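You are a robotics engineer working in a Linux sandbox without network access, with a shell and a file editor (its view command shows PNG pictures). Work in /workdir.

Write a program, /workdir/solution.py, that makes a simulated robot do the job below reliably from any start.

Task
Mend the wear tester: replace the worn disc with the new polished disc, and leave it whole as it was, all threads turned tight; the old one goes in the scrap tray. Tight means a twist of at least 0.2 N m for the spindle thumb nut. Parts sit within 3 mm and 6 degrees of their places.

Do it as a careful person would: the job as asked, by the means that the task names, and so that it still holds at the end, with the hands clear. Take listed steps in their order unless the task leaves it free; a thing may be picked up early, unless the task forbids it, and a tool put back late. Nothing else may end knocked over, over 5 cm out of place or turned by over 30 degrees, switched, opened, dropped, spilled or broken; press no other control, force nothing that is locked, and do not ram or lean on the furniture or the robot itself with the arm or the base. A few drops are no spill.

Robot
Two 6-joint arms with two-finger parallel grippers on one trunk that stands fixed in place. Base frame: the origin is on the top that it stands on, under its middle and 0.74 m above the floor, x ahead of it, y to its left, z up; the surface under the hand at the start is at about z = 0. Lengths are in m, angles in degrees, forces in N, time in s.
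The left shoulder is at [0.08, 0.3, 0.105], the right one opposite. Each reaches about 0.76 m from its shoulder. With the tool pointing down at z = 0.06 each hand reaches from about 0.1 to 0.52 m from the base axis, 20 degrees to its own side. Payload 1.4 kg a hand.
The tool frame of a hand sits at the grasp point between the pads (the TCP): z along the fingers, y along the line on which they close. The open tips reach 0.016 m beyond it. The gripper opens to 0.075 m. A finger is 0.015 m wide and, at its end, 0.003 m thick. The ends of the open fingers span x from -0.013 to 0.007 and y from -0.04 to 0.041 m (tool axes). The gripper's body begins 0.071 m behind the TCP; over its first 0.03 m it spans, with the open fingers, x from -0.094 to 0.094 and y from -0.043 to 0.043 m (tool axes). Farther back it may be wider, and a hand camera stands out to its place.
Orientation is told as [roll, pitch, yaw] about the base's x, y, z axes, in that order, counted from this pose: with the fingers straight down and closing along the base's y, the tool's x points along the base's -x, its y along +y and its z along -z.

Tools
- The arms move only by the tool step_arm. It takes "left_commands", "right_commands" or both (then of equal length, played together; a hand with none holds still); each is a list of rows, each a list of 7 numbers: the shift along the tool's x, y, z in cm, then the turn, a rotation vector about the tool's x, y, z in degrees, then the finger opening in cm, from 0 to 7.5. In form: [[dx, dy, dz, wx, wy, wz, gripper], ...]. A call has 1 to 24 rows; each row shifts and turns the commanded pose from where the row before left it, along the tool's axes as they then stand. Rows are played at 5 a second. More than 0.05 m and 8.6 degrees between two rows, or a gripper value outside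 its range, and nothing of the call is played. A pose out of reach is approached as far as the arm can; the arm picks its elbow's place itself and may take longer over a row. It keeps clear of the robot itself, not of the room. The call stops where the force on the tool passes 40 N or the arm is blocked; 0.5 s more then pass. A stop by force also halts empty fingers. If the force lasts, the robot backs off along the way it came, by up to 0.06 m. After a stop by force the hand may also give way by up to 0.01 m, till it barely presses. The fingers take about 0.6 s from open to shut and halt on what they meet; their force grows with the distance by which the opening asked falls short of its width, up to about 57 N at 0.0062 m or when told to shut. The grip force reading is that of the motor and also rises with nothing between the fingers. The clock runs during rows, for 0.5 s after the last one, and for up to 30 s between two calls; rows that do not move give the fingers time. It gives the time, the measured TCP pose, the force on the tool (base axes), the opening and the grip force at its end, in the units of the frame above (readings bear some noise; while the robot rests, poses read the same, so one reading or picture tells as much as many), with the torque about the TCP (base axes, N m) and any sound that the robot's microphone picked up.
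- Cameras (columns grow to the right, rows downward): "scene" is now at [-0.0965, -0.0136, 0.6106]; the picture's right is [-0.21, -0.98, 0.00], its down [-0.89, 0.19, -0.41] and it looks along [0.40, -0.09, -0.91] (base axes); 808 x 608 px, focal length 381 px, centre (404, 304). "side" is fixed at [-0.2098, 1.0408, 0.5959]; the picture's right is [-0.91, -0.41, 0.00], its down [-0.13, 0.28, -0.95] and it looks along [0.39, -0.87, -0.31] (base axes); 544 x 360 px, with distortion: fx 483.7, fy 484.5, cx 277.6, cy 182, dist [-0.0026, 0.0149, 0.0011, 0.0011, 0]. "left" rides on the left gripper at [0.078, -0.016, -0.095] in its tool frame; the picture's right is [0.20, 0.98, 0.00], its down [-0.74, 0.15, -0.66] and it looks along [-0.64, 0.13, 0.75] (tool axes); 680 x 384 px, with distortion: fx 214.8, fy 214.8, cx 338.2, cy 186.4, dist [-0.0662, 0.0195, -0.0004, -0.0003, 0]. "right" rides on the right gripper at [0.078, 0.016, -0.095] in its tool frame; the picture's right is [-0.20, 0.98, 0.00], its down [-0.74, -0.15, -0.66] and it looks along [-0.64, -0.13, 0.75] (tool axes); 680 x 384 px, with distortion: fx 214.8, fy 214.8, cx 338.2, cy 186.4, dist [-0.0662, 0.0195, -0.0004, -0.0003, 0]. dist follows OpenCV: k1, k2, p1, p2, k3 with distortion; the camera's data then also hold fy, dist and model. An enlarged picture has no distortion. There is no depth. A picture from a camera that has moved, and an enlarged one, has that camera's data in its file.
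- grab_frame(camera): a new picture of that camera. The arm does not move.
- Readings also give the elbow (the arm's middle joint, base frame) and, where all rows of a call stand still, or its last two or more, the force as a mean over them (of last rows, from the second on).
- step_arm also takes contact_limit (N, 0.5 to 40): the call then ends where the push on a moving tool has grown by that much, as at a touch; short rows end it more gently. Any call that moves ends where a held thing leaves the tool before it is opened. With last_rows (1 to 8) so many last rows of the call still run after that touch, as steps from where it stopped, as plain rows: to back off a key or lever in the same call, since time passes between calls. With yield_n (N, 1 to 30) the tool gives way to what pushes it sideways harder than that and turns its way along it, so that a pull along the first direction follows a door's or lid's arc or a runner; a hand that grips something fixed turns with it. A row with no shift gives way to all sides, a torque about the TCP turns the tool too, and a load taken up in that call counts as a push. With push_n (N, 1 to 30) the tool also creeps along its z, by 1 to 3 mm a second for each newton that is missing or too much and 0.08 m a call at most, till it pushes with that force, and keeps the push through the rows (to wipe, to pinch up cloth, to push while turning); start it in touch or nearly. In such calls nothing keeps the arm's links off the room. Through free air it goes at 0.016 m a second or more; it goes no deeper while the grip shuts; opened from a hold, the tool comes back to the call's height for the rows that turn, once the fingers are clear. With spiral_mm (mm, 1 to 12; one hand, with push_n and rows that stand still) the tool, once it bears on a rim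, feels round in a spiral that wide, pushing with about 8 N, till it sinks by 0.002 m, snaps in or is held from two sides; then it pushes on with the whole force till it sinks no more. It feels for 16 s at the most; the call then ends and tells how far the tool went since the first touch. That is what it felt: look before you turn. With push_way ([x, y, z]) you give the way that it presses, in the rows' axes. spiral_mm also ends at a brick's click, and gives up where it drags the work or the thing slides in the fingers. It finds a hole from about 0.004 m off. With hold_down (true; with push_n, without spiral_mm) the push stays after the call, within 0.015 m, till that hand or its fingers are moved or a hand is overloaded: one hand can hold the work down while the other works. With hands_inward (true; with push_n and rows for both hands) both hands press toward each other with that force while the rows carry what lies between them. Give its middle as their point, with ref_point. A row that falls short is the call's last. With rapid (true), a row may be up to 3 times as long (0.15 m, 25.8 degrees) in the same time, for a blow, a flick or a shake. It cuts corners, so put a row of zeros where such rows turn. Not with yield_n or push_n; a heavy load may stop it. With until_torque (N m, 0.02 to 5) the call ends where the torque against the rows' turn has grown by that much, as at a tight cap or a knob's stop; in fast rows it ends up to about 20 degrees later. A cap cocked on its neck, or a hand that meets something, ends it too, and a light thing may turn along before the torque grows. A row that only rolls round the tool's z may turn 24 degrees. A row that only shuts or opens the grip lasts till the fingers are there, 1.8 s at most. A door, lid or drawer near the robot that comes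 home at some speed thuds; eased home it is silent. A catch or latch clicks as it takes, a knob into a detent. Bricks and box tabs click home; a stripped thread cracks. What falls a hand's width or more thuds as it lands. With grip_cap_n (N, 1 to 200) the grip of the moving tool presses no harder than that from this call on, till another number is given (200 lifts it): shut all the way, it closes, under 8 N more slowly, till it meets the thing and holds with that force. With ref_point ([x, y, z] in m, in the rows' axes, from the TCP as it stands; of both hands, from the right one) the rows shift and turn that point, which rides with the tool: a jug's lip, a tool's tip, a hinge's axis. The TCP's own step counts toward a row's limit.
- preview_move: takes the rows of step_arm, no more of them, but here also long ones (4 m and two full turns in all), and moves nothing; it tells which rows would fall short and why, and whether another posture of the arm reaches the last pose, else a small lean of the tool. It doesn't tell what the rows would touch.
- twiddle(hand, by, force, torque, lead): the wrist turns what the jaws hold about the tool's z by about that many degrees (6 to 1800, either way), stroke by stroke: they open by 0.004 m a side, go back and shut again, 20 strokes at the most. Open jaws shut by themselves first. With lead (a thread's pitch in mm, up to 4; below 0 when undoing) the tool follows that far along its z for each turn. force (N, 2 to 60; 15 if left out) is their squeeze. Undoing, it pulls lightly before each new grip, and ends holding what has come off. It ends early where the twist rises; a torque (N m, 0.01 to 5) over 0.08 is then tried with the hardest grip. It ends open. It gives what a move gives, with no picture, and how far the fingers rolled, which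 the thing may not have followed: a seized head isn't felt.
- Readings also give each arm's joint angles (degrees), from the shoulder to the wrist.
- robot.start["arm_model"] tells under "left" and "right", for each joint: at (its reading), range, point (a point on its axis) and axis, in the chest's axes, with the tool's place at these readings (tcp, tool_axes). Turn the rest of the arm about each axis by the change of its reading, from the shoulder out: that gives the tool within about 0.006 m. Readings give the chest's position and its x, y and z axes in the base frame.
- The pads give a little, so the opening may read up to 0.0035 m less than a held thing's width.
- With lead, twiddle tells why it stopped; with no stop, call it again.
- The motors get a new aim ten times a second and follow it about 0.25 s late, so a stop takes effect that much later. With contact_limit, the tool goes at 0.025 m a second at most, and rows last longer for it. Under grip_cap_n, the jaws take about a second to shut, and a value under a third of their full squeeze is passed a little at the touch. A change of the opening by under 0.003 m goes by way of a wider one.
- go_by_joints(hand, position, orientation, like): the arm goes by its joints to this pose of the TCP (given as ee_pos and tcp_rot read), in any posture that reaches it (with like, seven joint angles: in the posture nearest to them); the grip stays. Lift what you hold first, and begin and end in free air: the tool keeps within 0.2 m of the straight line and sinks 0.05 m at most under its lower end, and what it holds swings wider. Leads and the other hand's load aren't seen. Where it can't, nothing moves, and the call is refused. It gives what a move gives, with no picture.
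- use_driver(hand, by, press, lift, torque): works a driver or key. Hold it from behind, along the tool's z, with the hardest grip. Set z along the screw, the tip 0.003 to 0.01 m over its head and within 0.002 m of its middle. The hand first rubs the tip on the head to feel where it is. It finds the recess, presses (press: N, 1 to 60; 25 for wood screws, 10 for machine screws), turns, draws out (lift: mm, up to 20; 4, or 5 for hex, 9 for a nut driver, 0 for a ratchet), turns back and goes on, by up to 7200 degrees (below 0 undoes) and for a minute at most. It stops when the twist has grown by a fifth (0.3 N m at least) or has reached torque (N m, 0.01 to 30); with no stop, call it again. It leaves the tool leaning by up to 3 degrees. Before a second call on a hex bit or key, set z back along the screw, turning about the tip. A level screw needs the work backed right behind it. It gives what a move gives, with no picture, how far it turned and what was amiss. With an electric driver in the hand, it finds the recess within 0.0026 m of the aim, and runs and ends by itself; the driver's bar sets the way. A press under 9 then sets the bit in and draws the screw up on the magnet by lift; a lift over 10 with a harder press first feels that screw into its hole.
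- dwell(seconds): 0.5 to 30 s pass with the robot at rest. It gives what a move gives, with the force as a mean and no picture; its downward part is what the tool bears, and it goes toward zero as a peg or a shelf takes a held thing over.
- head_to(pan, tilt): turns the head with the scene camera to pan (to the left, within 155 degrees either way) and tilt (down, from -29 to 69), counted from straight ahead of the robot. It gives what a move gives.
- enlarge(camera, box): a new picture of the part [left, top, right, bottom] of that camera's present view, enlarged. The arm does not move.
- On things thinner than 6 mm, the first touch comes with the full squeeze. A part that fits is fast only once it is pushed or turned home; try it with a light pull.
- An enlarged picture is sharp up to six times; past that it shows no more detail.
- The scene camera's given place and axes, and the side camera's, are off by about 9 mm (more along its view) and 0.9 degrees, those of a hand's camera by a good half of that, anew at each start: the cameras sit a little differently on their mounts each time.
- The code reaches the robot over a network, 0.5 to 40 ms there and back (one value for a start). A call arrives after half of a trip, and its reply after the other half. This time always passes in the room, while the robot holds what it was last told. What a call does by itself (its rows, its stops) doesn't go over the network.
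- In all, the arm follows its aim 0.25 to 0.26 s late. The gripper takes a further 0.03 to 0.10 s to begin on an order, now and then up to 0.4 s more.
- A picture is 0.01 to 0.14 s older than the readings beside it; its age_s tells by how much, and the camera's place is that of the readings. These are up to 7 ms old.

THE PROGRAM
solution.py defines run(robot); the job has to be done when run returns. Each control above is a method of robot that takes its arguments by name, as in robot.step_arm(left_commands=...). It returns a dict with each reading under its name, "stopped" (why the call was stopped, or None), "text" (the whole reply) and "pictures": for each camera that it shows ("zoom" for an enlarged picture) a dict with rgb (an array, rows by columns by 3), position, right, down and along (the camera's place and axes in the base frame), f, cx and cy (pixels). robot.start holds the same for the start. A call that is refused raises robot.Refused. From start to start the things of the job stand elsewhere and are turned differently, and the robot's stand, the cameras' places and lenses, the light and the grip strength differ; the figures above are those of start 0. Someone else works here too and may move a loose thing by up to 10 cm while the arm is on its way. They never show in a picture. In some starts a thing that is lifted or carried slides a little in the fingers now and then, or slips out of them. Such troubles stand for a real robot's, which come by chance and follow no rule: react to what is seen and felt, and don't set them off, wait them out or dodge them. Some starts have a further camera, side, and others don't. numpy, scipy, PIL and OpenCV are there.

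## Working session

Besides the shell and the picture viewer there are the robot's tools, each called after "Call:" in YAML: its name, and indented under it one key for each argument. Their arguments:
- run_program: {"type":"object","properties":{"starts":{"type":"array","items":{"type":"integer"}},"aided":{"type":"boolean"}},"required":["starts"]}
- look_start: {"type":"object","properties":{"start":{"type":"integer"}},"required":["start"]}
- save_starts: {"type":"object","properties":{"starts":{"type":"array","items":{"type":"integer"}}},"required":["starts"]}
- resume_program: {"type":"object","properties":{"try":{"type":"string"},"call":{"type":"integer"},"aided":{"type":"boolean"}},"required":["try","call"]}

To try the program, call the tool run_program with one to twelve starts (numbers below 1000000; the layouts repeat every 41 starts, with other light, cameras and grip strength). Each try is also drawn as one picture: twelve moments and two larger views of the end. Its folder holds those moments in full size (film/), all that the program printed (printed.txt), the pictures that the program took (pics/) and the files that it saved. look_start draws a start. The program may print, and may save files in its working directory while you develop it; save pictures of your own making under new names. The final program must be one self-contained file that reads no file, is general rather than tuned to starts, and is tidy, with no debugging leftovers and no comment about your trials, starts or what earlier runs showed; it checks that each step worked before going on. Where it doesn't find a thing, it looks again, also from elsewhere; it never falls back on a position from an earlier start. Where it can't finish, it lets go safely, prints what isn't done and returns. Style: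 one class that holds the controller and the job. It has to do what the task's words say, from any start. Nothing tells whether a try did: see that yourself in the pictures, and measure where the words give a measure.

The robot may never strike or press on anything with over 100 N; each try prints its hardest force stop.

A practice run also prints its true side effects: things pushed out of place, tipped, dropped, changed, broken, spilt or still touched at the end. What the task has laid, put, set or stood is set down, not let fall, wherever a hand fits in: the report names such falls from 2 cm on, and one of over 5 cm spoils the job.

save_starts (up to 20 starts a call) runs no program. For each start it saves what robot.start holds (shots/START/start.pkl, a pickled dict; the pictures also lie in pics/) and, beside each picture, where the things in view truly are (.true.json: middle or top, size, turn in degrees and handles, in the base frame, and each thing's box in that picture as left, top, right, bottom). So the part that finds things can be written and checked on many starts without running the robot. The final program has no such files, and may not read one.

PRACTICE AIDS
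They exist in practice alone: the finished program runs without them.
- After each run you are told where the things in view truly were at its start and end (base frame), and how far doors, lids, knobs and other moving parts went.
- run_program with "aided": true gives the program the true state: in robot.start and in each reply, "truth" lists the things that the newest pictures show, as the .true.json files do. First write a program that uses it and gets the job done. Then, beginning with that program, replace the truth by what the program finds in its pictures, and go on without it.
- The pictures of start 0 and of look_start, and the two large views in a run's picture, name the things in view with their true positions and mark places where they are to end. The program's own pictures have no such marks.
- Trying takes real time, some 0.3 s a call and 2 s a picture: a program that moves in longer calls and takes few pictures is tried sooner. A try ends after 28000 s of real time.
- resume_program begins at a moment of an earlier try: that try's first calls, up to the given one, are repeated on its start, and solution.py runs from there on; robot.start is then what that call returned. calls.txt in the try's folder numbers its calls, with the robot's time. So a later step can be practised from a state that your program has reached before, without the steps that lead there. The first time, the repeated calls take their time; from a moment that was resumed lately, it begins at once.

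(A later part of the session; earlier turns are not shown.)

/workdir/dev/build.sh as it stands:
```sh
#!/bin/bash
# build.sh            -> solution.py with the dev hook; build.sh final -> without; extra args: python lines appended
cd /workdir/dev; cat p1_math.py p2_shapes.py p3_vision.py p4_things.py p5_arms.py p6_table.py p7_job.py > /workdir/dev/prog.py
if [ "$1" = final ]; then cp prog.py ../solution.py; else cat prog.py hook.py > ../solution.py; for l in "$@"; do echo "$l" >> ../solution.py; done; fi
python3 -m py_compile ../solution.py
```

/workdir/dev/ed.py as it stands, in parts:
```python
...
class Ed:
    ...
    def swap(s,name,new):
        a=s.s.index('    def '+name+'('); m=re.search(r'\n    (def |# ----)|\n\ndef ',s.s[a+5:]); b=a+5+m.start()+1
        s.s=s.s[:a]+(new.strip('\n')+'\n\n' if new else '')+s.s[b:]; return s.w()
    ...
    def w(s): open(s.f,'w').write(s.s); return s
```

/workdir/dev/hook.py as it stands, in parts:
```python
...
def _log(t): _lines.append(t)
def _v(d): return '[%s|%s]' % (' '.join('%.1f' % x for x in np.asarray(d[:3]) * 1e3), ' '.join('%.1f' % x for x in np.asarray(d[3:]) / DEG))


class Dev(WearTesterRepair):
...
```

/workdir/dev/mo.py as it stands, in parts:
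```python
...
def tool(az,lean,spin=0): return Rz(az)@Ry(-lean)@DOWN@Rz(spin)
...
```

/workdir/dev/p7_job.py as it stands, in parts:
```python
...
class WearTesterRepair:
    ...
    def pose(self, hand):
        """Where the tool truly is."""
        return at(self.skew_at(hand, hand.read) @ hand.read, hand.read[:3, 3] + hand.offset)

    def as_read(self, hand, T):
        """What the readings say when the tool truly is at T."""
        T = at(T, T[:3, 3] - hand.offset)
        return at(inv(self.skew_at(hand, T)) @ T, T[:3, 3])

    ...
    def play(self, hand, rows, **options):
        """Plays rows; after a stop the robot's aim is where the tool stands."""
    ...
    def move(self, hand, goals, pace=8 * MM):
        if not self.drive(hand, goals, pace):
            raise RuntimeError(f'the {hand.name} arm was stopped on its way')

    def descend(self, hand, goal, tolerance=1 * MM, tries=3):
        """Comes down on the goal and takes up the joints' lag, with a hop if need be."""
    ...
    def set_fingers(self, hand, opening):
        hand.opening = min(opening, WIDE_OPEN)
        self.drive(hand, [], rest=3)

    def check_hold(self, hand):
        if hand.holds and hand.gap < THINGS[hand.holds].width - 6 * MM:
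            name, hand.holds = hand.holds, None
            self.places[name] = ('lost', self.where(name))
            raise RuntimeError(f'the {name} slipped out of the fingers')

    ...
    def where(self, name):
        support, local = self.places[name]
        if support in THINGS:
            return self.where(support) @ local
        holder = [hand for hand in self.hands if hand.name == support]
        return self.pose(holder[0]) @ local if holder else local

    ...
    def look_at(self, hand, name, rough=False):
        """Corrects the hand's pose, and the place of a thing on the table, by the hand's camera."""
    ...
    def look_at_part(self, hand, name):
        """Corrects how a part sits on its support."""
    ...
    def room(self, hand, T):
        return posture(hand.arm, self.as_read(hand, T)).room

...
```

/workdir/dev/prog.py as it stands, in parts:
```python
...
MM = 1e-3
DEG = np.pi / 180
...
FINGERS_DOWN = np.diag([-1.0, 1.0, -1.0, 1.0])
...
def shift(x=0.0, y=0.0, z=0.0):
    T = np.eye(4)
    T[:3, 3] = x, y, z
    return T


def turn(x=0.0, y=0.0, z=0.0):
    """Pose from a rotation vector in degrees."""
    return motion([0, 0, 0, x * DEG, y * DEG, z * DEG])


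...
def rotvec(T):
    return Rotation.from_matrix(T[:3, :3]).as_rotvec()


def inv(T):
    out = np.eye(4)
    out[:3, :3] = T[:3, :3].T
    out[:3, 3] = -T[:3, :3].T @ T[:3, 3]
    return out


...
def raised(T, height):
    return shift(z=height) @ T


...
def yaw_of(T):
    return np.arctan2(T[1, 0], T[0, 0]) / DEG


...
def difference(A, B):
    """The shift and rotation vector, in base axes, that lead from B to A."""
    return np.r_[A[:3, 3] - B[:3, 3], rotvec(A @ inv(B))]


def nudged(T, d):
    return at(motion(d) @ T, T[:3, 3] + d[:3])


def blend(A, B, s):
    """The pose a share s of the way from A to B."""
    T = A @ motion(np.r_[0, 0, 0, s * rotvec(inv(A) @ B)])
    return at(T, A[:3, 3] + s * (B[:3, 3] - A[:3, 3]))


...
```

```bash
cd /workdir/dev; cat lg.sh ed.py tplan.py refit.py sf.py; ls /workdir/runs /workdir/runs/011_start9; W=200 ./lg.sh 011 | tail -n 60
```

```text
#!/bin/bash
# lg.sh run [from-regex]
d=$(ls -d /workdir/runs/$1* | head -1)
sed -E "s/STOP stopped in row ([0-9]+) \((right|left) hand\): the force on the tool changed by as much as was asked; the commanded pose now lies on the row's line, as far along as the tool got \{\}/TOUCH row \1/; s/, 'TABLE'//; s/ merit 0\.[0-9]+//; s/step_arm \{'contact_limit'/{lim/" $d/log.txt | awk -v p="${2:-.}" '$0~p{f=1} f' | grep -v '^    \|^  File' | cut -c1-${W:-420}
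import re
class Ed:
    def __init__(s,f): s.f='/workdir/dev/'+f; s.s=open(s.f).read()
    def swap(s,name,new):
        a=s.s.index('    def '+name+'('); m=re.search(r'\n    (def |# ----)|\n\ndef ',s.s[a+5:]); b=a+5+m.start()+1
        s.s=s.s[:a]+(new.strip('\n')+'\n\n' if new else '')+s.s[b:]; return s.w()
    def fn(s,name,new):
        a=s.s.index('\ndef '+name+'(')+1; m=re.search(r'\n\n\n',s.s[a:]); b=a+m.start()+3 if m else len(s.s)
        s.s=s.s[:a]+(new.strip('\n')+('\n\n\n' if m else '\n') if new else '')+s.s[b:]; return s.w()
    def rep(s,a,b):
        assert s.s.count(a)==1,(s.s.count(a),a); s.s=s.s.replace(a,b); return s.w()
    def w(s): open(s.f,'w').write(s.s); return s
# offline planning check on the saved starts
import sys,pickle,time
from prog import *
from geo import S,truth
def pv(h,T): return str(np.round(polar(h.arm,T)*(1,1e3,1e3,1,1,1)).astype(int)[[0,1,3,5]]).replace('  ',' ')
for s in ([int(a) for a in sys.argv[1:]] or S):
    d=pickle.load(open(f'/workdir/shots/{s}/start.pkl','rb')); T=truth(s); t0=time.time()
    j=WearTesterRepair(NS(start=d)); j.picture=lambda c,b=None:d['pictures'][c]
    for n,tn in(('tester','worn disc'),('tray','scrap tray'),('stand','disc stand')): j.places[n]=('table',shift(*T[tn]['centre'][:2])@turn(z=T[tn]['yaw']))
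    j.survey(); out=f'{s}:'
    for n,t in STEPS:
        j.right.read=from_polar(j.right.arm,[-20,.2,.21,-20,0,0])
        m,h,G=j.plan_grasp(n,t,j.hands if n=='worn disc' else [j.right]); grip=inv(j.where(n))@G; out+=f' {n[:3]}{h.name[0] if n=="worn disc" else ""} {m:.1f}'+(pv(h,G) if m<6.5 else '')
        if t=='table':
            j.places[n]=(h.name,inv(grip)); P=j.parking(h,n,grip); j.assign(n,'table',P@inv(grip)); out+='P%d,%d'%tuple(polar(h.arm,P)[:2]*(1,1e3))
        else: j.assign(n,t,seat(n,t))
    print(out,'%.0fs'%(time.time()-t0),flush=True)
# bundle-adjust the geometry of one thing on logged fits
from sf import *
src=open('/workdir/dev/ba.py').read(); exec(src[src.index('def bundle'):src.index('TABLE=')])
def gather(name,items,sigma=[.004]*3+[.03]*3,search=.004,table=False):
    obs=[]
    for r,ks in items:
        F=fits(r)
        for k in ks:
            f=F[k]; B=[(n,f['motion']@T) for n,T in f['bodies']]; O=list(f['others'])
            W=[T for n,T in B+O if n==name][0]
            obs.append(NS(views=[viewof(r,f)],W=W,others=bod([(n,T) for n,T in B+O if n!=name]),pivot=raised(W,THINGS[name].height/2),sigma=sigma,search=search,tag=(r,k)))
    return obs
def shown(obs,G,build,k=1,zoom=True,cols=4,scale=1,w=380):
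    ims=[]
    for o in obs:
        v=o.views[0]; b=[(build(G,o),o.W)]; p=project(v,corners_of(b)); lo=np.maximum(p.min(0)-15,0).astype(int); hi=np.minimum(p.max(0)+15,v.size).astype(int)
        k=min(w/(hi-lo)[0],380/(hi-lo)[1],4); im=overlay(v,b,o.others,k=k,spacing=1*MM)
        ims.append(im[int(lo[1]*k):int(hi[1]*k),int(lo[0]*k):int(hi[0]*k)])
    save(ims,cols,scale=scale)
# show fits: sf.py run fitno... [-c cols] [-s scale]
import os,sys,pickle,json,glob
sys.path.insert(0,'/workdir/dev')
from prog import *
from PIL import Image
def loadpic(f):
    d=json.load(open(f[:-4]+'.json')); d['rgb']=np.array(Image.open(f).convert('RGB')); return d
def rundir(r): return glob.glob(f'/workdir/runs/{r}*')[0]
def fits(r): return pickle.load(open(rundir(r)+'/fits.pkl','rb'))
def bod(L,who=''): return [((TABLE[0] if n=='TABLE' else THINGS[n].solids) if isinstance(n,str) else finger_solids(n)+GRIPPER_BODY+(BACKDROP if who=='calibrate' else []),T) for n,T in L]
def picfile(r,call):
    calls=[int(l.split()[0]) for l in open(rundir(r)+'/calls.txt') if 'grab_frame' in l or 'enlarge' in l]
    files=sorted((f for f in glob.glob(rundir(r)+'/pics/*.png') if int(os.path.basename(f).split('_')[0])>0),key=lambda f:int(os.path.basename(f).split('_')[0]))
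    return files[calls.index(call)]
def viewof(r,f): return make_view(loadpic(picfile(r,f['pic'][0])),f['pose'])
def overlay(view,bodies,others=[],k=1,spacing=1.5*MM):
    im=cv2.resize(view.rgb.astype('uint8'),None,fx=k,fy=k,interpolation=cv2.INTER_CUBIC)
    e=visible_edges(view,bodies,others,spacing)
    if len(e.pixels):
      o,s=match_edges(view,e,4)
      for p,oo,ss in zip(e.pixels,o,s):
        u=((p+.5)*k-.5).round().astype(int)
        cv2.circle(im,tuple(map(int,u)),1,(0,255,0) if ss>0 and abs(oo)<1.5 else (255,0,255),-1)
    return im
def save(ims,cols=2,f='/workdir/dev/m.png',scale=1):
    ims=[cv2.resize(i,None,fx=384/608,fy=384/608,interpolation=cv2.INTER_AREA) if i.shape[0]==608 else i for i in ims]
    h=max(i.shape[0] for i in ims);w=max(i.shape[1] for i in ims)
    W=np.zeros((h*((len(ims)+cols-1)//cols),w*cols,3),'uint8')
    for k,i in enumerate(ims): W[k//cols*h:k//cols*h+i.shape[0],k%cols*w:k%cols*w+i.shape[1]]=i
    if scale!=1: W=cv2.resize(W,None,fx=scale,fy=scale,interpolation=cv2.INTER_AREA)
    Image.fromarray(W).save(f)
def show(r,k,dots=True):
    f=fits(r)[k]; v=viewof(r,f)
    im=overlay(v,[(s,f['motion']@T) for s,T in bod(f['bodies'],f['who'])],bod(f['others']),spacing=max(f['spacing'],2*MM)) if dots else v.rgb.astype('uint8')
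    cv2.putText(im,f'{r} fit{k} {f["who"]}',(4,16),0,.55,(255,255,0),2); return im
if __name__=='__main__':
    if os.path.exists('/workdir/dev/m.png'): os.remove('/workdir/dev/m.png')
    a=sys.argv[1:]; cols,scale=3,.72
    if '-c' in a: i=a.index('-c'); cols=int(a[i+1]); del a[i:i+2]
    if '-s' in a: i=a.index('-s'); scale=float(a[i+1]); del a[i:i+2]
    save([show(a[0],abs(int(k)),not k.startswith('-')) for k in a[1:]],cols,scale=scale)
/workdir/runs:
003_start0
004_start3
005_start9
006_start8
007_start24
007_start36
007_start9
008_start9
009_start9
010_start9
011_start9
012_start9

/workdir/runs/011_start9:
calls.txt
film
film.png
fits.pkl
log.txt
pics
printed.txt
solution.py
state_11.pkl
state_26.pkl
state_42.pkl
  #2 fit0 calibrate [] d[-7.3 -0.6 9.9|-0.2 -0.2 -0.0] share 0.90 n 150
  #3 fit1 spot ['tester'] d[-0.3 -3.1 -8.0|0.9 -5.1 2.4] share 0.43 n 348
  #3 fit2 spot ['tester'] d[-5.6 -2.7 -12.1|-0.1 0.1 1.8] share 0.80 n 705
  #3 fit3 spot ['tester'] d[-4.9 16.2 21.6|-0.1 1.1 -2.8] share 0.45 n 369
  #3 fit4 spot ['tester'] d[0.4 -12.6 15.8|-0.3 -0.5 -2.6] share 0.41 n 335
  #4 fit5 spot ['tester'] d[0.1 0.3 -0.3|0.1 -0.0 -0.1] share 0.83 n 620
  #5 fit6 spot ['tray'] d[2.3 -4.7 -7.7|0.0 -0.1 2.0] share 0.82 n 270
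  #6 fit7 spot ['tray'] d[5.6 3.7 -4.6|-0.2 -0.1 -0.3] share 1.00 n 189
  #7 fit8 spot ['stand'] d[-4.6 0.9 8.6|-0.2 -0.3 -4.9] share 0.95 n 400
  #8 fit9 spot ['stand'] d[0.0 0.1 0.4|0.0 0.1 0.2] share 0.96 n 404
  #9 travel right [ 46 200 210 -20   0   0] cpu 0.1
  #10 fit10 look_at ['tester'] d[14.1 -20.4 -7.1|-2.2 -0.6 -0.9] share 0.92 n 954
== weight -> table #11 t=8.5
  plan merit 8.6 right [ 42 296 156 -20   2   5]
  #12 travel right [ 42 296 208 -20   2   5] cpu 0.0
  #13 fit11 look_at ['tester'] d[-0.8 -0.6 0.4|-0.0 0.0 -0.2] share 0.86 n 574
  #14 descend z 178.4 calls 1 miss[-1.2 -0.5 0.8|0.3 -0.5 -0.3] trim[0.4 1.3 -2.0|0.0 0.4 0.1] F[0.8, 1.7, 1.7]
  #15 fit12 look_at ['tester'] d[-0.4 0.3 0.5|0.1 -0.0 0.1] share 0.83 n 628
  #17 descend z 156.4 calls 2 miss[0.7 -0.2 0.2|-0.0 0.0 -0.2] trim[-1.0 1.1 0.5|0.3 -0.4 -0.2] F[1.6, -0.3, 0.2]
  #18 fingers 0 gap 47.6 force 59.0 F[-0.1, -0.1, -0.1]
  #20 fit13 look_at_load ['weight'] d[0.2 0.2 -0.0|-0.1 -0.3 0.0] share 0.91 n 179
  #22 travel right [-30 306  61 -20   0   0] cpu 0.3
  #23 descend z 32.9 calls 1 miss[-1.3 -1.3 1.1|-0.0 -0.2 -0.2] trim[7.4 -2.7 3.8|-1.0 -1.7 -0.0] F[-1.1, -0.7, -2.3]
  #24 {lim: 6} TOUCH row 7 F[-1.6, 2.0, -0.8] M[-0.08, 0.01, 0.0] gap 0.0476
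  #24 touch high 0.0 off[2.3 -0.2 0.0|-0.1 0.0 0.0]
  #25 fingers 68 gap 67.7 force 0.0 F[0.3, -0.6, 0.1]
== bridge -> table #26 t=32.9
  plan merit 5.1 right [ 37 304 111  -1  -5 -80]
  #28 travel right [ 37 304 209 -13  -5 -80] cpu 0.4
  #29 fit14 look_at ['tester'] d[-3.8 -0.2 -1.4|-0.1 0.1 0.3] share 0.77 n 418
  #30 descend z 133.0 calls 1 miss[-0.7 -1.8 -2.1|-0.4 0.7 0.3] trim[2.4 1.7 0.0|-0.1 -0.6 -0.3] F[-0.8, -0.2, 1.8]
  #31 fit15 look_at ['tester'] d[-0.0 -0.5 1.8|-0.0 -0.2 0.2] share 0.75 n 368
  #32 descend z 111.0 calls 1 miss[-0.4 -0.7 0.6|0.2 -0.3 0.1] trim[1.7 -0.1 -2.1|-0.5 0.2 -0.0] F[1.1, 0.7, 1.0]
  #33 fingers 0 gap 28.2 force 58.4 F[0.3, 1.2, 1.2]
  #35 fit16 look_at_load ['bridge'] d[-0.5 0.2 -0.3|-0.1 -0.1 -0.4] share 0.95 n 169
  #38 travel right [-95 307  92  -5   0   0] cpu 0.6
  #39 descend z 63.7 calls 1 miss[-2.5 -1.6 0.9|-0.1 -0.1 -0.1] trim[2.4 3.7 1.4|0.3 -0.1 -0.5] F[-1.0, 0.3, -1.2]
  #40 {lim: 6} TOUCH row 16 F[0.4, -2.3, 1.5] M[-0.16, 0.05, -0.01] gap 0.0282
  #40 touch high 8.7 off[1.3 1.0 8.7|-0.2 0.1 -0.1]
  #41 fingers 48 gap 47.9 force 0.1 F[-0.5, 0.8, 0.0]
== nut -> table #42 t=69.5
  plan merit 8.1 right [ 46 301  93   0   0   0]
  #44 travel right [ 46 301 130   0   0   0] cpu 0.5
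  #45 fit17 look_at ['tester'] d[4.5 -0.1 3.0|-0.1 -0.4 -0.0] share 0.81 n 590
  #46 descend z 111.0 calls 1 miss[-0.2 -0.7 -1.0|0.1 -0.1 -0.1] trim[-1.4 0.7 -6.3|-1.1 0.2 0.2] F[-0.1, -1.2, -0.2]
  #47 fit18 look_at ['tester'] d[-0.5 -0.2 0.2|-0.1 -0.0 0.1] share 0.84 n 591
  #48 descend z 93.0 calls 1 miss[0.3 -0.7 0.0|0.0 -0.1 -0.1] trim[-1.6 0.0 -7.3|-0.9 0.1 0.1] F[0.0, -0.2, 1.1]
  #49 fingers 0 gap 25.9 force 59.4 F[2.1, 0.6, 1.5]
  #50 twiddle {'hand': 'right', 'by': -1800, 'force': 30, 'lead': -1.25} STOP None {'fingers rolled': -103.0, 'strokes': 5} F[1.6, -1.5, 0.5] M[0.0, 0.03, -0.03] gap 0.0749
  #52 fit19 look_at_load ['nut'] d[1.1 -0.1 2.8|0.2 2.4 -0.0] share 0.65 n 64
  #56 travel right [-75 267  61  -2   0   0] cpu 0.4
  #57 step_arm {} STOP stopped in row 5 (right hand): the force on the tool passed its limit at 40 N (the readings are from after the stop); the commanded pose is now the measured one {'stops so far':
le "solution.py", line 1131, in set_down
RuntimeError: the nut slipped out of the fingers
```

```bash
cd /workdir/runs/012_start9; ls; cat printed.txt | cut -c1-600 | head -n 30; cat calls.txt | tail -n 12; tail -n 40 solution.py | cut -c1-200
```

```text
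calls.txt
film
film.png
pics
printed.txt
solution.py
    wear tester base [0.264, -0.103, 0.055] -43.0 0 [0.0, 0.109]
    spindle thumb nut [0.26, -0.093, 0.081] -43.0 0 [0.074, 0.089]
    worn disc [0.26, -0.093, 0.062] -43.0 0 [0.058, 0.066]
{'stopped': None, 'time_s': 158.0, 'right_ee_pos': [0.2625, -0.0997, 0.0863], 'right_tcp_rot': [2.8, -0.1, 171.0], 'right_force': [1.2, 0.3, -0.3], 'right_mean force': [0.46, 0.44, 0.16], 'right_ft_torque': [-0.03, 0.03, -0.02], 'right_finger_gap': 0.0747, 'right_grasp_force': 0.0, 'fingers rolled': -103.0, 'strokes': 5}
[]
    wear tester base [0.264, -0.103, 0.055] -43.0 0 [0.0, 0.109]
    spindle thumb nut [0.26, -0.093, 0.082] 55.0 0 [0.074, 0.089]
    worn disc [0.26, -0.093, 0.062] -43.0 0 [0.058, 0.066]
{'stopped': None, 'time_s': 234.9, 'right_ee_pos': [0.2607, -0.0918, 0.1018], 'right_tcp_rot': [3.4, 1.0, 172.7], 'right_force': [-0.3, 0.4, -0.8], 'right_mean force': [0.35, -0.03, -0.09], 'right_ft_torque': [-0.07, -0.02, -0.06], 'right_finger_gap': 0.0742, 'right_grasp_force': 0.1, 'fingers rolled': -3.0, 'strokes': 3}
[]
    wear tester base [0.264, -0.103, 0.055] -43.0 0 [0.0, 0.109]
    spindle thumb nut [0.26, -0.093, 0.082] 38.0 0 [0.074, 0.089]
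    worn disc [0.26, -0.092, 0.062] -44.0 0 [0.058, 0.066]
43 75.4 s step_arm
44 77.1 s step_arm
45 77.1 s enlarge
46 79.0 s step_arm
47 79.0 s enlarge
48 80.9 s step_arm
49 82.2 s step_arm
50 82.2 s enlarge
51 158.0 s twiddle
52 158.0 s enlarge
53 234.9 s twiddle
54 234.9 s enlarge
def show(r):
    print({k:v for k,v in r.items() if not k.startswith(('left','chest','head','truth','pictures','text','right_joint','right_elbow','right joints'))})
    print([l for l in r['text'].splitlines() if ':' not in l or len(l)>110][:4])
def tr(robot):
    r=robot.enlarge(camera='right',box=[250,110,430,212])
    for t in r['truth']:
        if t['name'] in('spindle thumb nut','worn disc','wear tester base'): print('   ',t['name'],t['centre'],t['yaw'],t['tilt'],t['foot_top_z'])
def run(robot):
    tr(robot)
    show(robot.twiddle(hand='right',by=-180,force=60,lead=-1.25,torque=1.0)); tr(robot)
    show(robot.twiddle(hand='right',by=-360,force=25,lead=-1.25)); tr(robot)
```

View /workdir/start0/pics/000_scene.png

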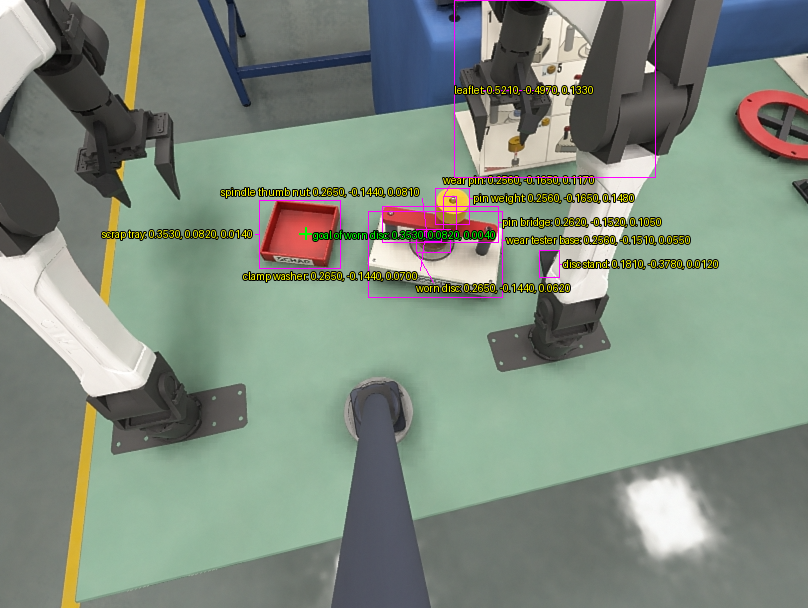

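```bash
cd /workdir/dev; cat > /tmp/e.py <<'EOF'
import sys; sys.path.insert(0,'/workdir/dev')
from ed import Ed
e=Ed('p7_job.py')
e.swap('drive','''
    def follow(self, hand, aims, pace=8 * MM, rest=1, **options):
        """Takes the robot's aim through these poses by at most pace a row; tells whether it got to the end."""
        rows = []
        for aim in aims:
            d = difference(aim, hand.aim)
            count = int(max(np.linalg.norm(d[:3]) / pace, np.linalg.norm(d[3:]) / min(pace * 6, 7 * DEG))) + 1
            poses = [blend(hand.aim, aim, k / count) for k in range(count + 1)]
            for A, B in zip(poses, poses[1:]):
                step = inv(A) @ B
                rows.append([*step[:3, 3] * 100, *rotvec(step) / DEG, hand.opening * 100])
            hand.aim = aim
        rows += [[0] * 6 + [hand.opening * 100]] * rest
        ended = self.play(hand, [[float(v) for v in row] for row in rows], **options)
        self.check_hold(hand)
        return ended

    def drive(self, hand, goals, pace=8 * MM, rest=1, **options):
        """Like follow, but for true poses of the tool."""
        return self.follow(hand, [nudged(self.as_read(hand, goal), hand.trim) for goal in goals], pace, rest, **options)
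''')
e.w()
EOF
python3 /tmp/e.py
cat > x_nut.py <<'EOF'

def _tr(s):
    t = s.robot.truth; n, b = t['spindle thumb nut'], t['wear tester base']
    return f"nut {n['centre']} {n['yaw']} tilt {n['tilt']} base {b['centre']} {b['yaw']}"
def _ft(s, h): return f"F{s.robot.last[h.name + '_force']} M{s.robot.last[h.name + '_ft_torque']}"

def _unscrew(self, hand):
    grip = inv(self.where('nut')) @ self.pose(hand)
    grip = shift(z=grip[2, 3]) @ turn(z=yaw_of(grip @ FINGERS_DOWN)) @ FINGERS_DOWN
    goal = lambda spin: self.where('nut') @ grip @ turn(z=spin)
    self.set_fingers(hand, 0.056)
    ok = [s for s in range(-150, 151, 5) if self.room(hand, goal(s)) > 10]
    spins = np.linspace(max(ok), min(ok), 6)
    _log(f'spins {spins}')
    leads, errs, last = [], [], 0
    for spin in spins:
        hand.trim = difference(hand.aim, hand.read)
        self.move(hand, [goal(s) for s in np.linspace(last, spin, 8)[1:]], 0.03); last = spin
        self.look_at(hand, 'nut')
        leads.append(difference(hand.aim, self.pose(hand))); errs.append(difference(hand.read, self.pose(hand)))
        _log(f'  spin {spin:.0f} lead{_v(leads[-1])} err{_v(errs[-1])} miss{_v(difference(goal(spin), self.pose(hand)))} {_ft(self, hand)}')
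    leads = np.array(leads)
    fine = np.linspace(0, 5, 33)
    def aims(drift): return [nudged(goal(np.interp(u, range(6), spins)), drift + [np.interp(u, range(6), l) for l in leads.T]) for u in fine]
    drift = np.zeros(6)
    for k in range(16):
        self.follow(hand, aims(drift)[::-1], 0.03)
        self.look_at(hand, 'nut')
        self.look_at_part(hand, 'nut'); z = self.places['nut'][1][2, 3]; _log(f'   nut seen {_v(difference(self.places["nut"][1], np.eye(4)))}')
        self.places['nut'] = ('tester', shift(z=z))
        drift = difference(hand.read, self.pose(hand)) - errs[0]
        _log(f'stroke {k} miss{_v(difference(goal(spins[0]), self.pose(hand)))} drift{_v(drift)} {_tr(self)}')
        self.descend(hand, goal(spins[0]), 1.5 * MM, 2)
        self.set_fingers(hand, 0)
        A = aims(drift)
        self.follow(hand, A[1:17], 0.03); _log(f'   mid lag{_v(difference(hand.aim, hand.read))} {_ft(self, hand)}')
        self.follow(hand, A[17:], 0.03); _log(f'   end lag{_v(difference(hand.aim, hand.read))} {_ft(self, hand)}')
        z0 = hand.read[2, 3]
        ended = self.follow(hand, [raised(hand.aim, 0.012)], 3 * MM, contact_limit=6)
        self.look_at(hand, 'nut')
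        rise = self.pose(hand)[2, 3] - goal(0)[2, 3]
        _log(f'   pull ended {ended} read rise {(hand.read[2, 3] - z0) * 1e3:.1f} true rise {rise * 1e3:.1f} {_ft(self, hand)} {_tr(self)}')
        if rise > 5 * MM: break
        self.follow(hand, [A[-1]], rest=0)
        self.set_fingers(hand, 0.056)
    raise SystemExit
Dev.unscrew = _unscrew
EOF
./build.sh "$(cat x_nut.py)" "RESUME='/workdir/runs/011_start9/state_42.pkl'"
```

```text
(no output)
```

Call:
resume_program:
  try: "runs/011_start9"
  call: 42
  aided: true

```text
start 9: the program ran to its end; ended at 511 s after 191 calls; force stops 0; side effects: wear nut is still touched; picture: runs/013_start9/film.png
truly, at the start (base frame, m): wear tester base middle [0.264, -0.103, 0.055], turned -43.0 degrees; polished disc middle [0.338, -0.317, 0.02], turned -95.0 degrees; clamp washer middle [0.26, -0.093, 0.07], turned -43.0 degrees; pin bridge middle [0.266, -0.098, 0.105], turned -43.0 degrees; wear pin middle [0.277, -0.109, 0.117], turned -43.0 degrees; pin weight middle [0.277, -0.109, 0.148], turned -43.0 degrees; spindle thumb nut middle [0.26, -0.093, 0.081], turned -43.0 degrees; worn disc middle [0.26, -0.093, 0.062], turned -43.0 degrees; scrap tray floor top [0.336, 0.168, 0.004], turned -88.0 degrees; disc stand middle [0.338, -0.317, 0.012], turned -95.0 degrees; scrap tray middle [0.336, 0.168, 0.014], turned -88.0 degrees; leaflet middle [0.525, -0.438, 0.133], turned -85.0 degrees
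truly, at the end (base frame, m): wear tester base middle [0.264, -0.104, 0.055], turned -43.0 degrees; polished disc middle [0.338, -0.317, 0.02], turned -95.0 degrees; clamp washer middle [0.26, -0.093, 0.07], turned -43.0 degrees; pin bridge middle [0.025, -0.588, 0.012], turned -95.0 degrees; wear pin middle [0.026, -0.602, 0.051], turned -94.0 degrees; pin weight middle [0.328, -0.477, 0.012], turned -119.0 degrees; spindle thumb nut middle [0.259, -0.093, 0.094], turned -36.0 degrees; worn disc middle [0.26, -0.093, 0.062], turned -43.0 degrees; scrap tray floor top [0.336, 0.168, 0.004], turned -88.0 degrees; scrap tray middle [0.336, 0.168, 0.014], turned -88.0 degrees; disc stand middle [0.338, -0.317, 0.012], turned -95.0 degrees; leaflet middle [0.525, -0.438, 0.133], turned -85.0 degrees
calls 233 t 510.6 cpu 12
```

```bash
cd /workdir/dev; W=230 ./lg.sh 013 | grep -v "fit.*look_at \|fingers\|descend" | head -n 24; grep -h "stroke\|pull\|nut seen" ../runs/013_start9/log.txt | cut -c1-210 | tail -n 42; head -n 3 ../runs/013_start9/calls.txt; ls ../runs/013_start9/pics | head -n 4
```

```text
== nut -> table #42 t=0
  plan merit 8.1 right [ 46 301  93   0   0   0]
  #44 travel right [ 46 301 130   0   0   0] cpu 0.5
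spins [ 115.   69.   23.  -23.  -69. -115.]
  spin 115 lead[-5.6 -15.3 -8.5|-2.6 1.7 -0.5] err[-3.9 -14.7 -2.7|-1.9 1.4 -0.4] miss[-0.9 1.5 -2.2|0.7 0.7 -0.4] F[1.5, 0.2, 1.5] M[0.06, -0.01, 0.02]
  spin 69 lead[-5.0 -13.8 -6.8|-2.8 1.6 0.2] err[-4.3 -14.6 -1.5|-2.3 1.4 -0.4] miss[0.6 1.5 1.7|-0.2 -0.1 0.7] F[-0.8, -1.4, -0.8] M[0.01, 0.0, -0.03]
  spin 23 lead[-5.0 -15.5 -5.6|-3.0 1.5 0.3] err[-4.1 -15.8 0.1|-2.3 1.3 -0.3] miss[0.0 -1.6 1.2|-0.2 -0.1 0.1] F[-2.0, -0.8, -1.1] M[0.01, 0.01, -0.02]
  spin -23 lead[-4.1 -18.0 -3.6|-2.6 0.9 0.5] err[-2.5 -17.2 1.0|-2.2 1.0 -0.3] miss[0.9 -2.6 2.0|0.3 -0.7 0.2] F[1.2, 1.3, -0.2] M[-0.03, 0.01, -0.04]
  spin -69 lead[-2.1 -18.4 -3.9|-2.5 0.6 0.3] err[-0.9 -17.7 0.6|-2.1 0.5 -0.4] miss[1.9 -0.3 -0.3|0.1 -0.3 -0.3] F[1.5, 2.1, 0.6] M[0.0, 0.01, -0.05]
  spin -115 lead[0.2 -19.3 -5.6|-2.5 0.8 -0.3] err[0.6 -18.3 -0.9|-2.0 0.7 -0.6] miss[2.4 -1.0 -1.7|0.0 0.3 -0.6] F[-1.2, -1.1, -2.3] M[0.08, 0.0, -0.04]
  #67 fit9 look_at_part ['nut'] d[0.2 0.3 -0.9|2.5 -0.1 -0.3] share 0.52 n 58
   nut seen [0.2 0.3 73.1|2.5 -0.1 -0.3]
stroke 0 miss[-1.1 0.6 -0.9|0.1 -0.1 0.1] drift[-0.2 0.5 0.1|0.0 -0.0 0.0] nut [0.26, -0.093, 0.081] -43.0 tilt 0 base [0.264, -0.103, 0.055] -43.0
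   mid lag[-1.1 -0.0 -6.0|-0.7 0.3 0.8] F[1.3, 0.4, 0.9] M[0.11, 0.2, -0.06]
   end lag[-0.5 -1.0 -5.8|-0.4 -0.1 0.4] F[0.6, 3.3, 1.5] M[-0.31, 0.27, -0.07]
  #74 {lim: 6} TOUCH row 4 F[0.2, 2.6, 2.7] M[0.09, 0.01, 0.07] gap 0.0257
   pull ended False read rise 0.1 true rise 0.9 F[0.2, 2.6, 2.7] M[0.09, 0.01, 0.07] nut [0.26, -0.093, 0.082] -174.0 tilt 0 base [0.264, -0.103, 0.055] -43.0
  #82 fit12 look_at_part ['nut'] d[0.5 0.0 -0.0|2.3 0.2 -0.4] share 0.64 n 70
   nut seen [0.5 0.0 73.1|2.3 0.2 -0.4]
stroke 1 miss[-0.1 1.0 6.2|0.8 -0.2 -0.4] drift[0.1 -0.6 0.5|0.2 -0.2 -0.2] nut [0.26, -0.093, 0.082] -174.0 tilt 0 base [0.264, -0.103, 0.055] -43.0
   mid lag[-1.5 -0.9 -5.0|-0.9 0.4 0.7] F[2.2, 0.7, 4.5] M[-0.08, 0.23, -0.08]
   end lag[-0.4 -2.1 -5.3|-0.8 0.3 0.0] F[-1.8, 0.8, 3.3] M[0.04, 0.19, -0.06]
  #89 {lim: 6} TOUCH row 4 F[-0.1, -0.6, 0.2] M[-0.14, 0.1, -0.02] gap 0.0251
   pull ended False read rise -0.1 true rise 1.1 F[-0.1, -0.6, 0.2] M[-0.14, 0.1, -0.02] nut [0.26, -0.093, 0.083] 56.0 tilt 0 base [0.264, -0.103, 0.055] -43.0
   nut seen [0.2 0.3 73.1|2.5 -0.1 -0.3]
stroke 0 miss[-1.1 0.6 -0.9|0.1 -0.1 0.1] drift[-0.2 0.5 0.1|0.0 -0.0 0.0] nut [0.26, -0.093, 0.081] -43.0 tilt 0 base [0.264, -0.103, 0.055] -43.0
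   pull ended False read rise 0.1 true rise 0.9 F[0.2, 2.6, 2.7] M[0.09, 0.01, 0.07] nut [0.26, -0.093, 0.082] -174.0 tilt 0 base [0.264, -0.103, 0.055] -43.0
   nut seen [0.5 0.0 73.1|2.3 0.2 -0.4]
stroke 1 miss[-0.1 1.0 6.2|0.8 -0.2 -0.4] drift[0.1 -0.6 0.5|0.2 -0.2 -0.2] nut [0.26, -0.093, 0.082] -174.0 tilt 0 base [0.264, -0.103, 0.055] -43.0
   pull ended False read rise -0.1 true rise 1.1 F[-0.1, -0.6, 0.2] M[-0.14, 0.1, -0.02] nut [0.26, -0.093, 0.083] 56.0 tilt 0 base [0.264, -0.103, 0.055] -43.0
   nut seen [0.6 0.0 73.9|2.6 0.2 0.4]
stroke 2 miss[1.0 3.1 5.6|0.6 -0.1 -0.1] drift[0.0 0.0 0.3|0.1 -0.2 -0.0] nut [0.26, -0.093, 0.083] 56.0 tilt 0 base [0.264, -0.103, 0.055] -43.0
   pull ended False read rise 0.2 true rise 0.9 F[-0.1, -1.5, -1.0] M[0.11, 0.02, -0.04] nut [0.26, -0.093, 0.084] -73.0 tilt 0 base [0.264, -0.103, 0.055] -43.0
   nut seen [0.9 -0.2 74.4|2.3 0.1 -0.6]
stroke 3 miss[1.4 4.3 7.2|1.4 -0.4 -0.5] drift[0.2 -0.1 0.4|0.0 -0.1 -0.1] nut [0.26, -0.093, 0.084] -72.0 tilt 0 base [0.264, -0.103, 0.055] -43.0
   pull ended False read rise 0.1 true rise 2.1 F[-0.3, 0.8, 0.2] M[0.21, -0.12, 0.02] nut [0.26, -0.093, 0.085] 158.0 tilt 0 base [0.264, -0.103, 0.055] -43.0
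   nut seen [0.8 -0.3 75.2|2.0 0.5 -0.2]
stroke 4 miss[1.0 1.4 6.3|1.1 -0.3 -0.1] drift[0.5 -0.3 0.5|0.1 -0.2 -0.1] nut [0.26, -0.093, 0.085] 158.0 tilt 0 base [0.264, -0.103, 0.055] -43.0
   pull ended False read rise 0.0 true rise 2.7 F[-1.2, -1.4, -0.7] M[0.0, -0.04, -0.05] nut [0.26, -0.093, 0.085] 27.0 tilt 0 base [0.264, -0.103, 0.055] -43.0
   nut seen [1.3 -0.4 75.7|2.4 -0.2 -0.2]
stroke 5 miss[-0.5 3.4 6.1|1.3 -0.6 -0.1] drift[-0.1 -0.0 0.3|0.1 -0.0 -0.1] nut [0.26, -0.093, 0.085] 27.0 tilt 0 base [0.264, -0.103, 0.055] -43.0
   pull ended False read rise 0.2 true rise 2.0 F[-0.3, 0.7, 0.3] M[0.09, -0.19, -0.06] nut [0.26, -0.093, 0.086] -101.0 tilt 0 base [0.264, -0.103, 0.055] -43.0
   nut seen [1.4 -0.7 76.2|1.6 0.7 0.4]
stroke 6 miss[3.1 5.1 5.4|1.4 -0.7 -0.4] drift[0.0 0.1 0.3|0.0 -0.1 0.0] nut [0.26, -0.093, 0.086] -101.0 tilt 0 base [0.264, -0.103, 0.055] -43.0
   pull ended False read rise 0.2 true rise 0.7 F[-0.4, 0.4, -0.5] M[0.23, -0.22, 0.05] nut [0.26, -0.093, 0.087] 129.0 tilt 0 base [0.264, -0.103, 0.055] -43.0
   nut seen [1.1 -0.8 77.3|1.3 1.0 -0.2]
stroke 7 miss[0.6 2.4 6.6|1.0 -0.3 -0.0] drift[-0.0 0.4 0.5|0.1 -0.1 0.1] nut [0.26, -0.093, 0.087] 129.0 tilt 0 base [0.264, -0.103, 0.055] -43.0
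   pull ended False read rise 0.4 true rise 1.9 F[2.5, 3.9, 0.9] M[0.07, -0.03, -0.08] nut [0.26, -0.093, 0.088] -2.0 tilt 0 base [0.264, -0.103, 0.055] -43.0
   nut seen [0.0 0.0 77.3|0.0 0.0 0.0]
stroke 8 miss[1.7 2.0 5.6|1.2 -0.4 -0.6] drift[0.4 -0.5 -0.1|0.1 -0.1 -0.1] nut [0.26, -0.093, 0.088] -2.0 tilt 0 base [0.264, -0.103, 0.055] -43.0
   pull ended False read rise 0.3 true rise 1.2 F[0.0, -0.4, -0.5] M[0.2, -0.12, -0.01] nut [0.26, -0.093, 0.089] -130.0 tilt 0 base [0.264, -0.103, 0.055] -43.0
   nut seen [1.4 -1.0 78.5|0.9 1.4 -0.1]
stroke 9 miss[0.9 5.7 8.5|1.7 -0.6 0.2] drift[-0.2 -0.2 0.2|-0.1 -0.0 -0.1] nut [0.26, -0.093, 0.089] -130.0 tilt 0 base [0.264, -0.103, 0.055] -43.0
   pull ended False read rise 3.4 true rise 4.2 F[-1.3, 0.2, 0.0] M[-0.03, -0.01, -0.02] nut [0.259, -0.096, 0.092] 101.0 tilt 1 base [0.264, -0.103, 0.055] -43.0
   nut seen [0.0 0.0 78.5|0.0 0.0 0.0]
stroke 10 miss[0.7 1.0 5.9|0.7 0.0 0.0] drift[-0.3 0.5 0.1|0.1 0.0 0.0] nut [0.259, -0.097, 0.09] 102.0 tilt 11 base [0.264, -0.103, 0.055] -43.0
   pull ended False read rise 4.6 true rise 5.6 F[0.1, 0.7, 0.3] M[-0.02, -0.01, 0.01] nut [0.259, -0.093, 0.094] -36.0 tilt 6 base [0.264, -0.104, 0.055] -43.0
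1 0.1 s grab_frame
2 0.1 s enlarge
3 0.2 s grab_frame
057_zoom.json
057_zoom.png
059_zoom.json
059_zoom.png
```

```bash
cd /workdir/dev; sed -n 43,96p ../runs/013_start9/calls.txt | awk '{printf "%s:%s:%s  ", $1,$2,substr($4,1,4)}'; echo; grep -h "mid lag\|end lag\|descend" ../runs/013_start9/log.txt | cut -c1-170 | tail -n 16; rm -f m.png; python3 - <<'EOF'
import glob,cv2,numpy as np
fs=sorted(glob.glob('/workdir/runs/013_start9/pics/*.png')); print(len(fs))
ims=[cv2.imread(fs[i]) for i in (9,-7,-5,-4,-2,-1)]
cv2.imwrite('/workdir/dev/m.png',cv2.resize(np.vstack([np.hstack(ims[:3]),np.hstack(ims[3:])]),None,fx=.72,fy=.72,interpolation=cv2.INTER_AREA))
EOF
```

```text
43:75.4:step  44:77.1:step  45:77.1:enla  46:79.1:step  47:79.1:enla  48:81.0:step  49:82.3:step  50:83.6:step  51:88.5:step  52:88.5:enla  53:90.9:step  54:90.9:enla  55:93.4:step  56:93.5:enla  57:95.8:step  58:95.8:enla  59:98.3:step  60:98.3:enla  61:100.7:step  62:100.7:enla  63:106.3:step  64:111.6:step  65:115.7:step  66:115.7:enla  67:116.0:enla  68:117.0:step  69:118.5:step  70:123.9:step  71:126.2:step  72:131.5:step  73:133.8:step  74:135.2:step  75:135.2:enla  76:136.4:step  77:137.8:step  78:143.1:step  79:148.4:step  80:152.5:step  81:152.6:enla  82:152.9:enla  83:154.1:step  84:155.4:step  85:160.8:step  86:163.1:step  87:168.5:step  88:170.8:step  89:172.1:step  90:172.1:enla  91:173.1:step  92:174.4:step  93:179.8:step  94:185.1:step  95:189.2:step  96:189.2:enla  
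   end lag[-1.6 -0.9 -6.4|-0.3 0.5 0.5] F[-0.7, -0.2, 4.9] M[0.22, -0.05, -0.07]
  #162 descend z 94.3 calls 2 miss[0.4 -0.0 0.7|0.0 -0.0 0.0] trim[3.0 5.8 1.9|1.3 -0.9 -0.6] F[-0.9, 0.1, -0.3]
   mid lag[-1.1 0.2 -5.4|-0.6 0.2 0.0] F[0.2, 0.5, 3.1] M[0.13, 0.03, -0.07]
   end lag[0.1 -1.2 -4.9|-0.2 0.2 -0.0] F[0.5, 2.2, 3.0] M[0.13, 0.01, -0.03]
  #178 descend z 95.3 calls 2 miss[-0.2 0.1 -0.4|0.1 0.2 -0.1] trim[0.3 3.0 1.5|0.7 -0.3 -0.1] F[-0.3, -0.5, 0.0]
   mid lag[-0.9 0.4 -6.4|-0.5 0.4 0.8] F[1.9, -0.6, 3.9] M[0.01, 0.1, -0.09]
   end lag[-1.0 -0.9 -6.0|-0.4 0.3 0.4] F[-0.3, 2.3, 4.2] M[0.12, -0.03, -0.04]
  #194 descend z 95.3 calls 2 miss[0.3 0.5 0.2|0.1 -0.2 0.1] trim[1.3 3.5 2.4|1.1 -0.5 -0.8] F[-0.3, 0.8, -1.3]
   mid lag[-1.2 -0.8 -6.2|-0.9 0.4 0.4] F[2.5, -0.3, 4.7] M[0.15, 0.28, -0.07]
   end lag[-0.1 -1.9 -5.7|-0.7 0.4 -0.1] F[-0.4, 1.4, 4.7] M[0.06, 0.07, -0.04]
  #210 descend z 96.6 calls 2 miss[0.6 0.4 -0.7|-0.2 -0.0 -0.1] trim[0.0 6.1 2.5|1.6 -0.6 0.1] F[-0.1, 0.2, 0.2]
   mid lag[-2.0 -0.8 -6.2|-0.7 0.4 0.3] F[-0.8, -1.3, 2.0] M[0.09, 0.03, -0.04]
   end lag[-0.8 -1.3 -5.7|-0.4 0.2 -0.1] F[-0.3, 1.3, 4.4] M[0.07, 0.03, -0.03]
  #226 descend z 96.6 calls 2 miss[-0.1 -0.2 -0.9|-0.0 -0.1 0.2] trim[-0.7 0.4 2.2|0.2 0.4 -0.1] F[-4.1, -2.9, -2.6]
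   mid lag[-0.1 2.3 -6.3|-0.1 0.6 0.2] F[-2.6, -2.5, 1.1] M[-0.01, -0.16, -0.07]
   end lag[-2.6 -0.3 -5.5|-0.3 1.3 0.2] F[0.1, 1.3, 5.1] M[0.04, 0.1, -0.05]
41
```

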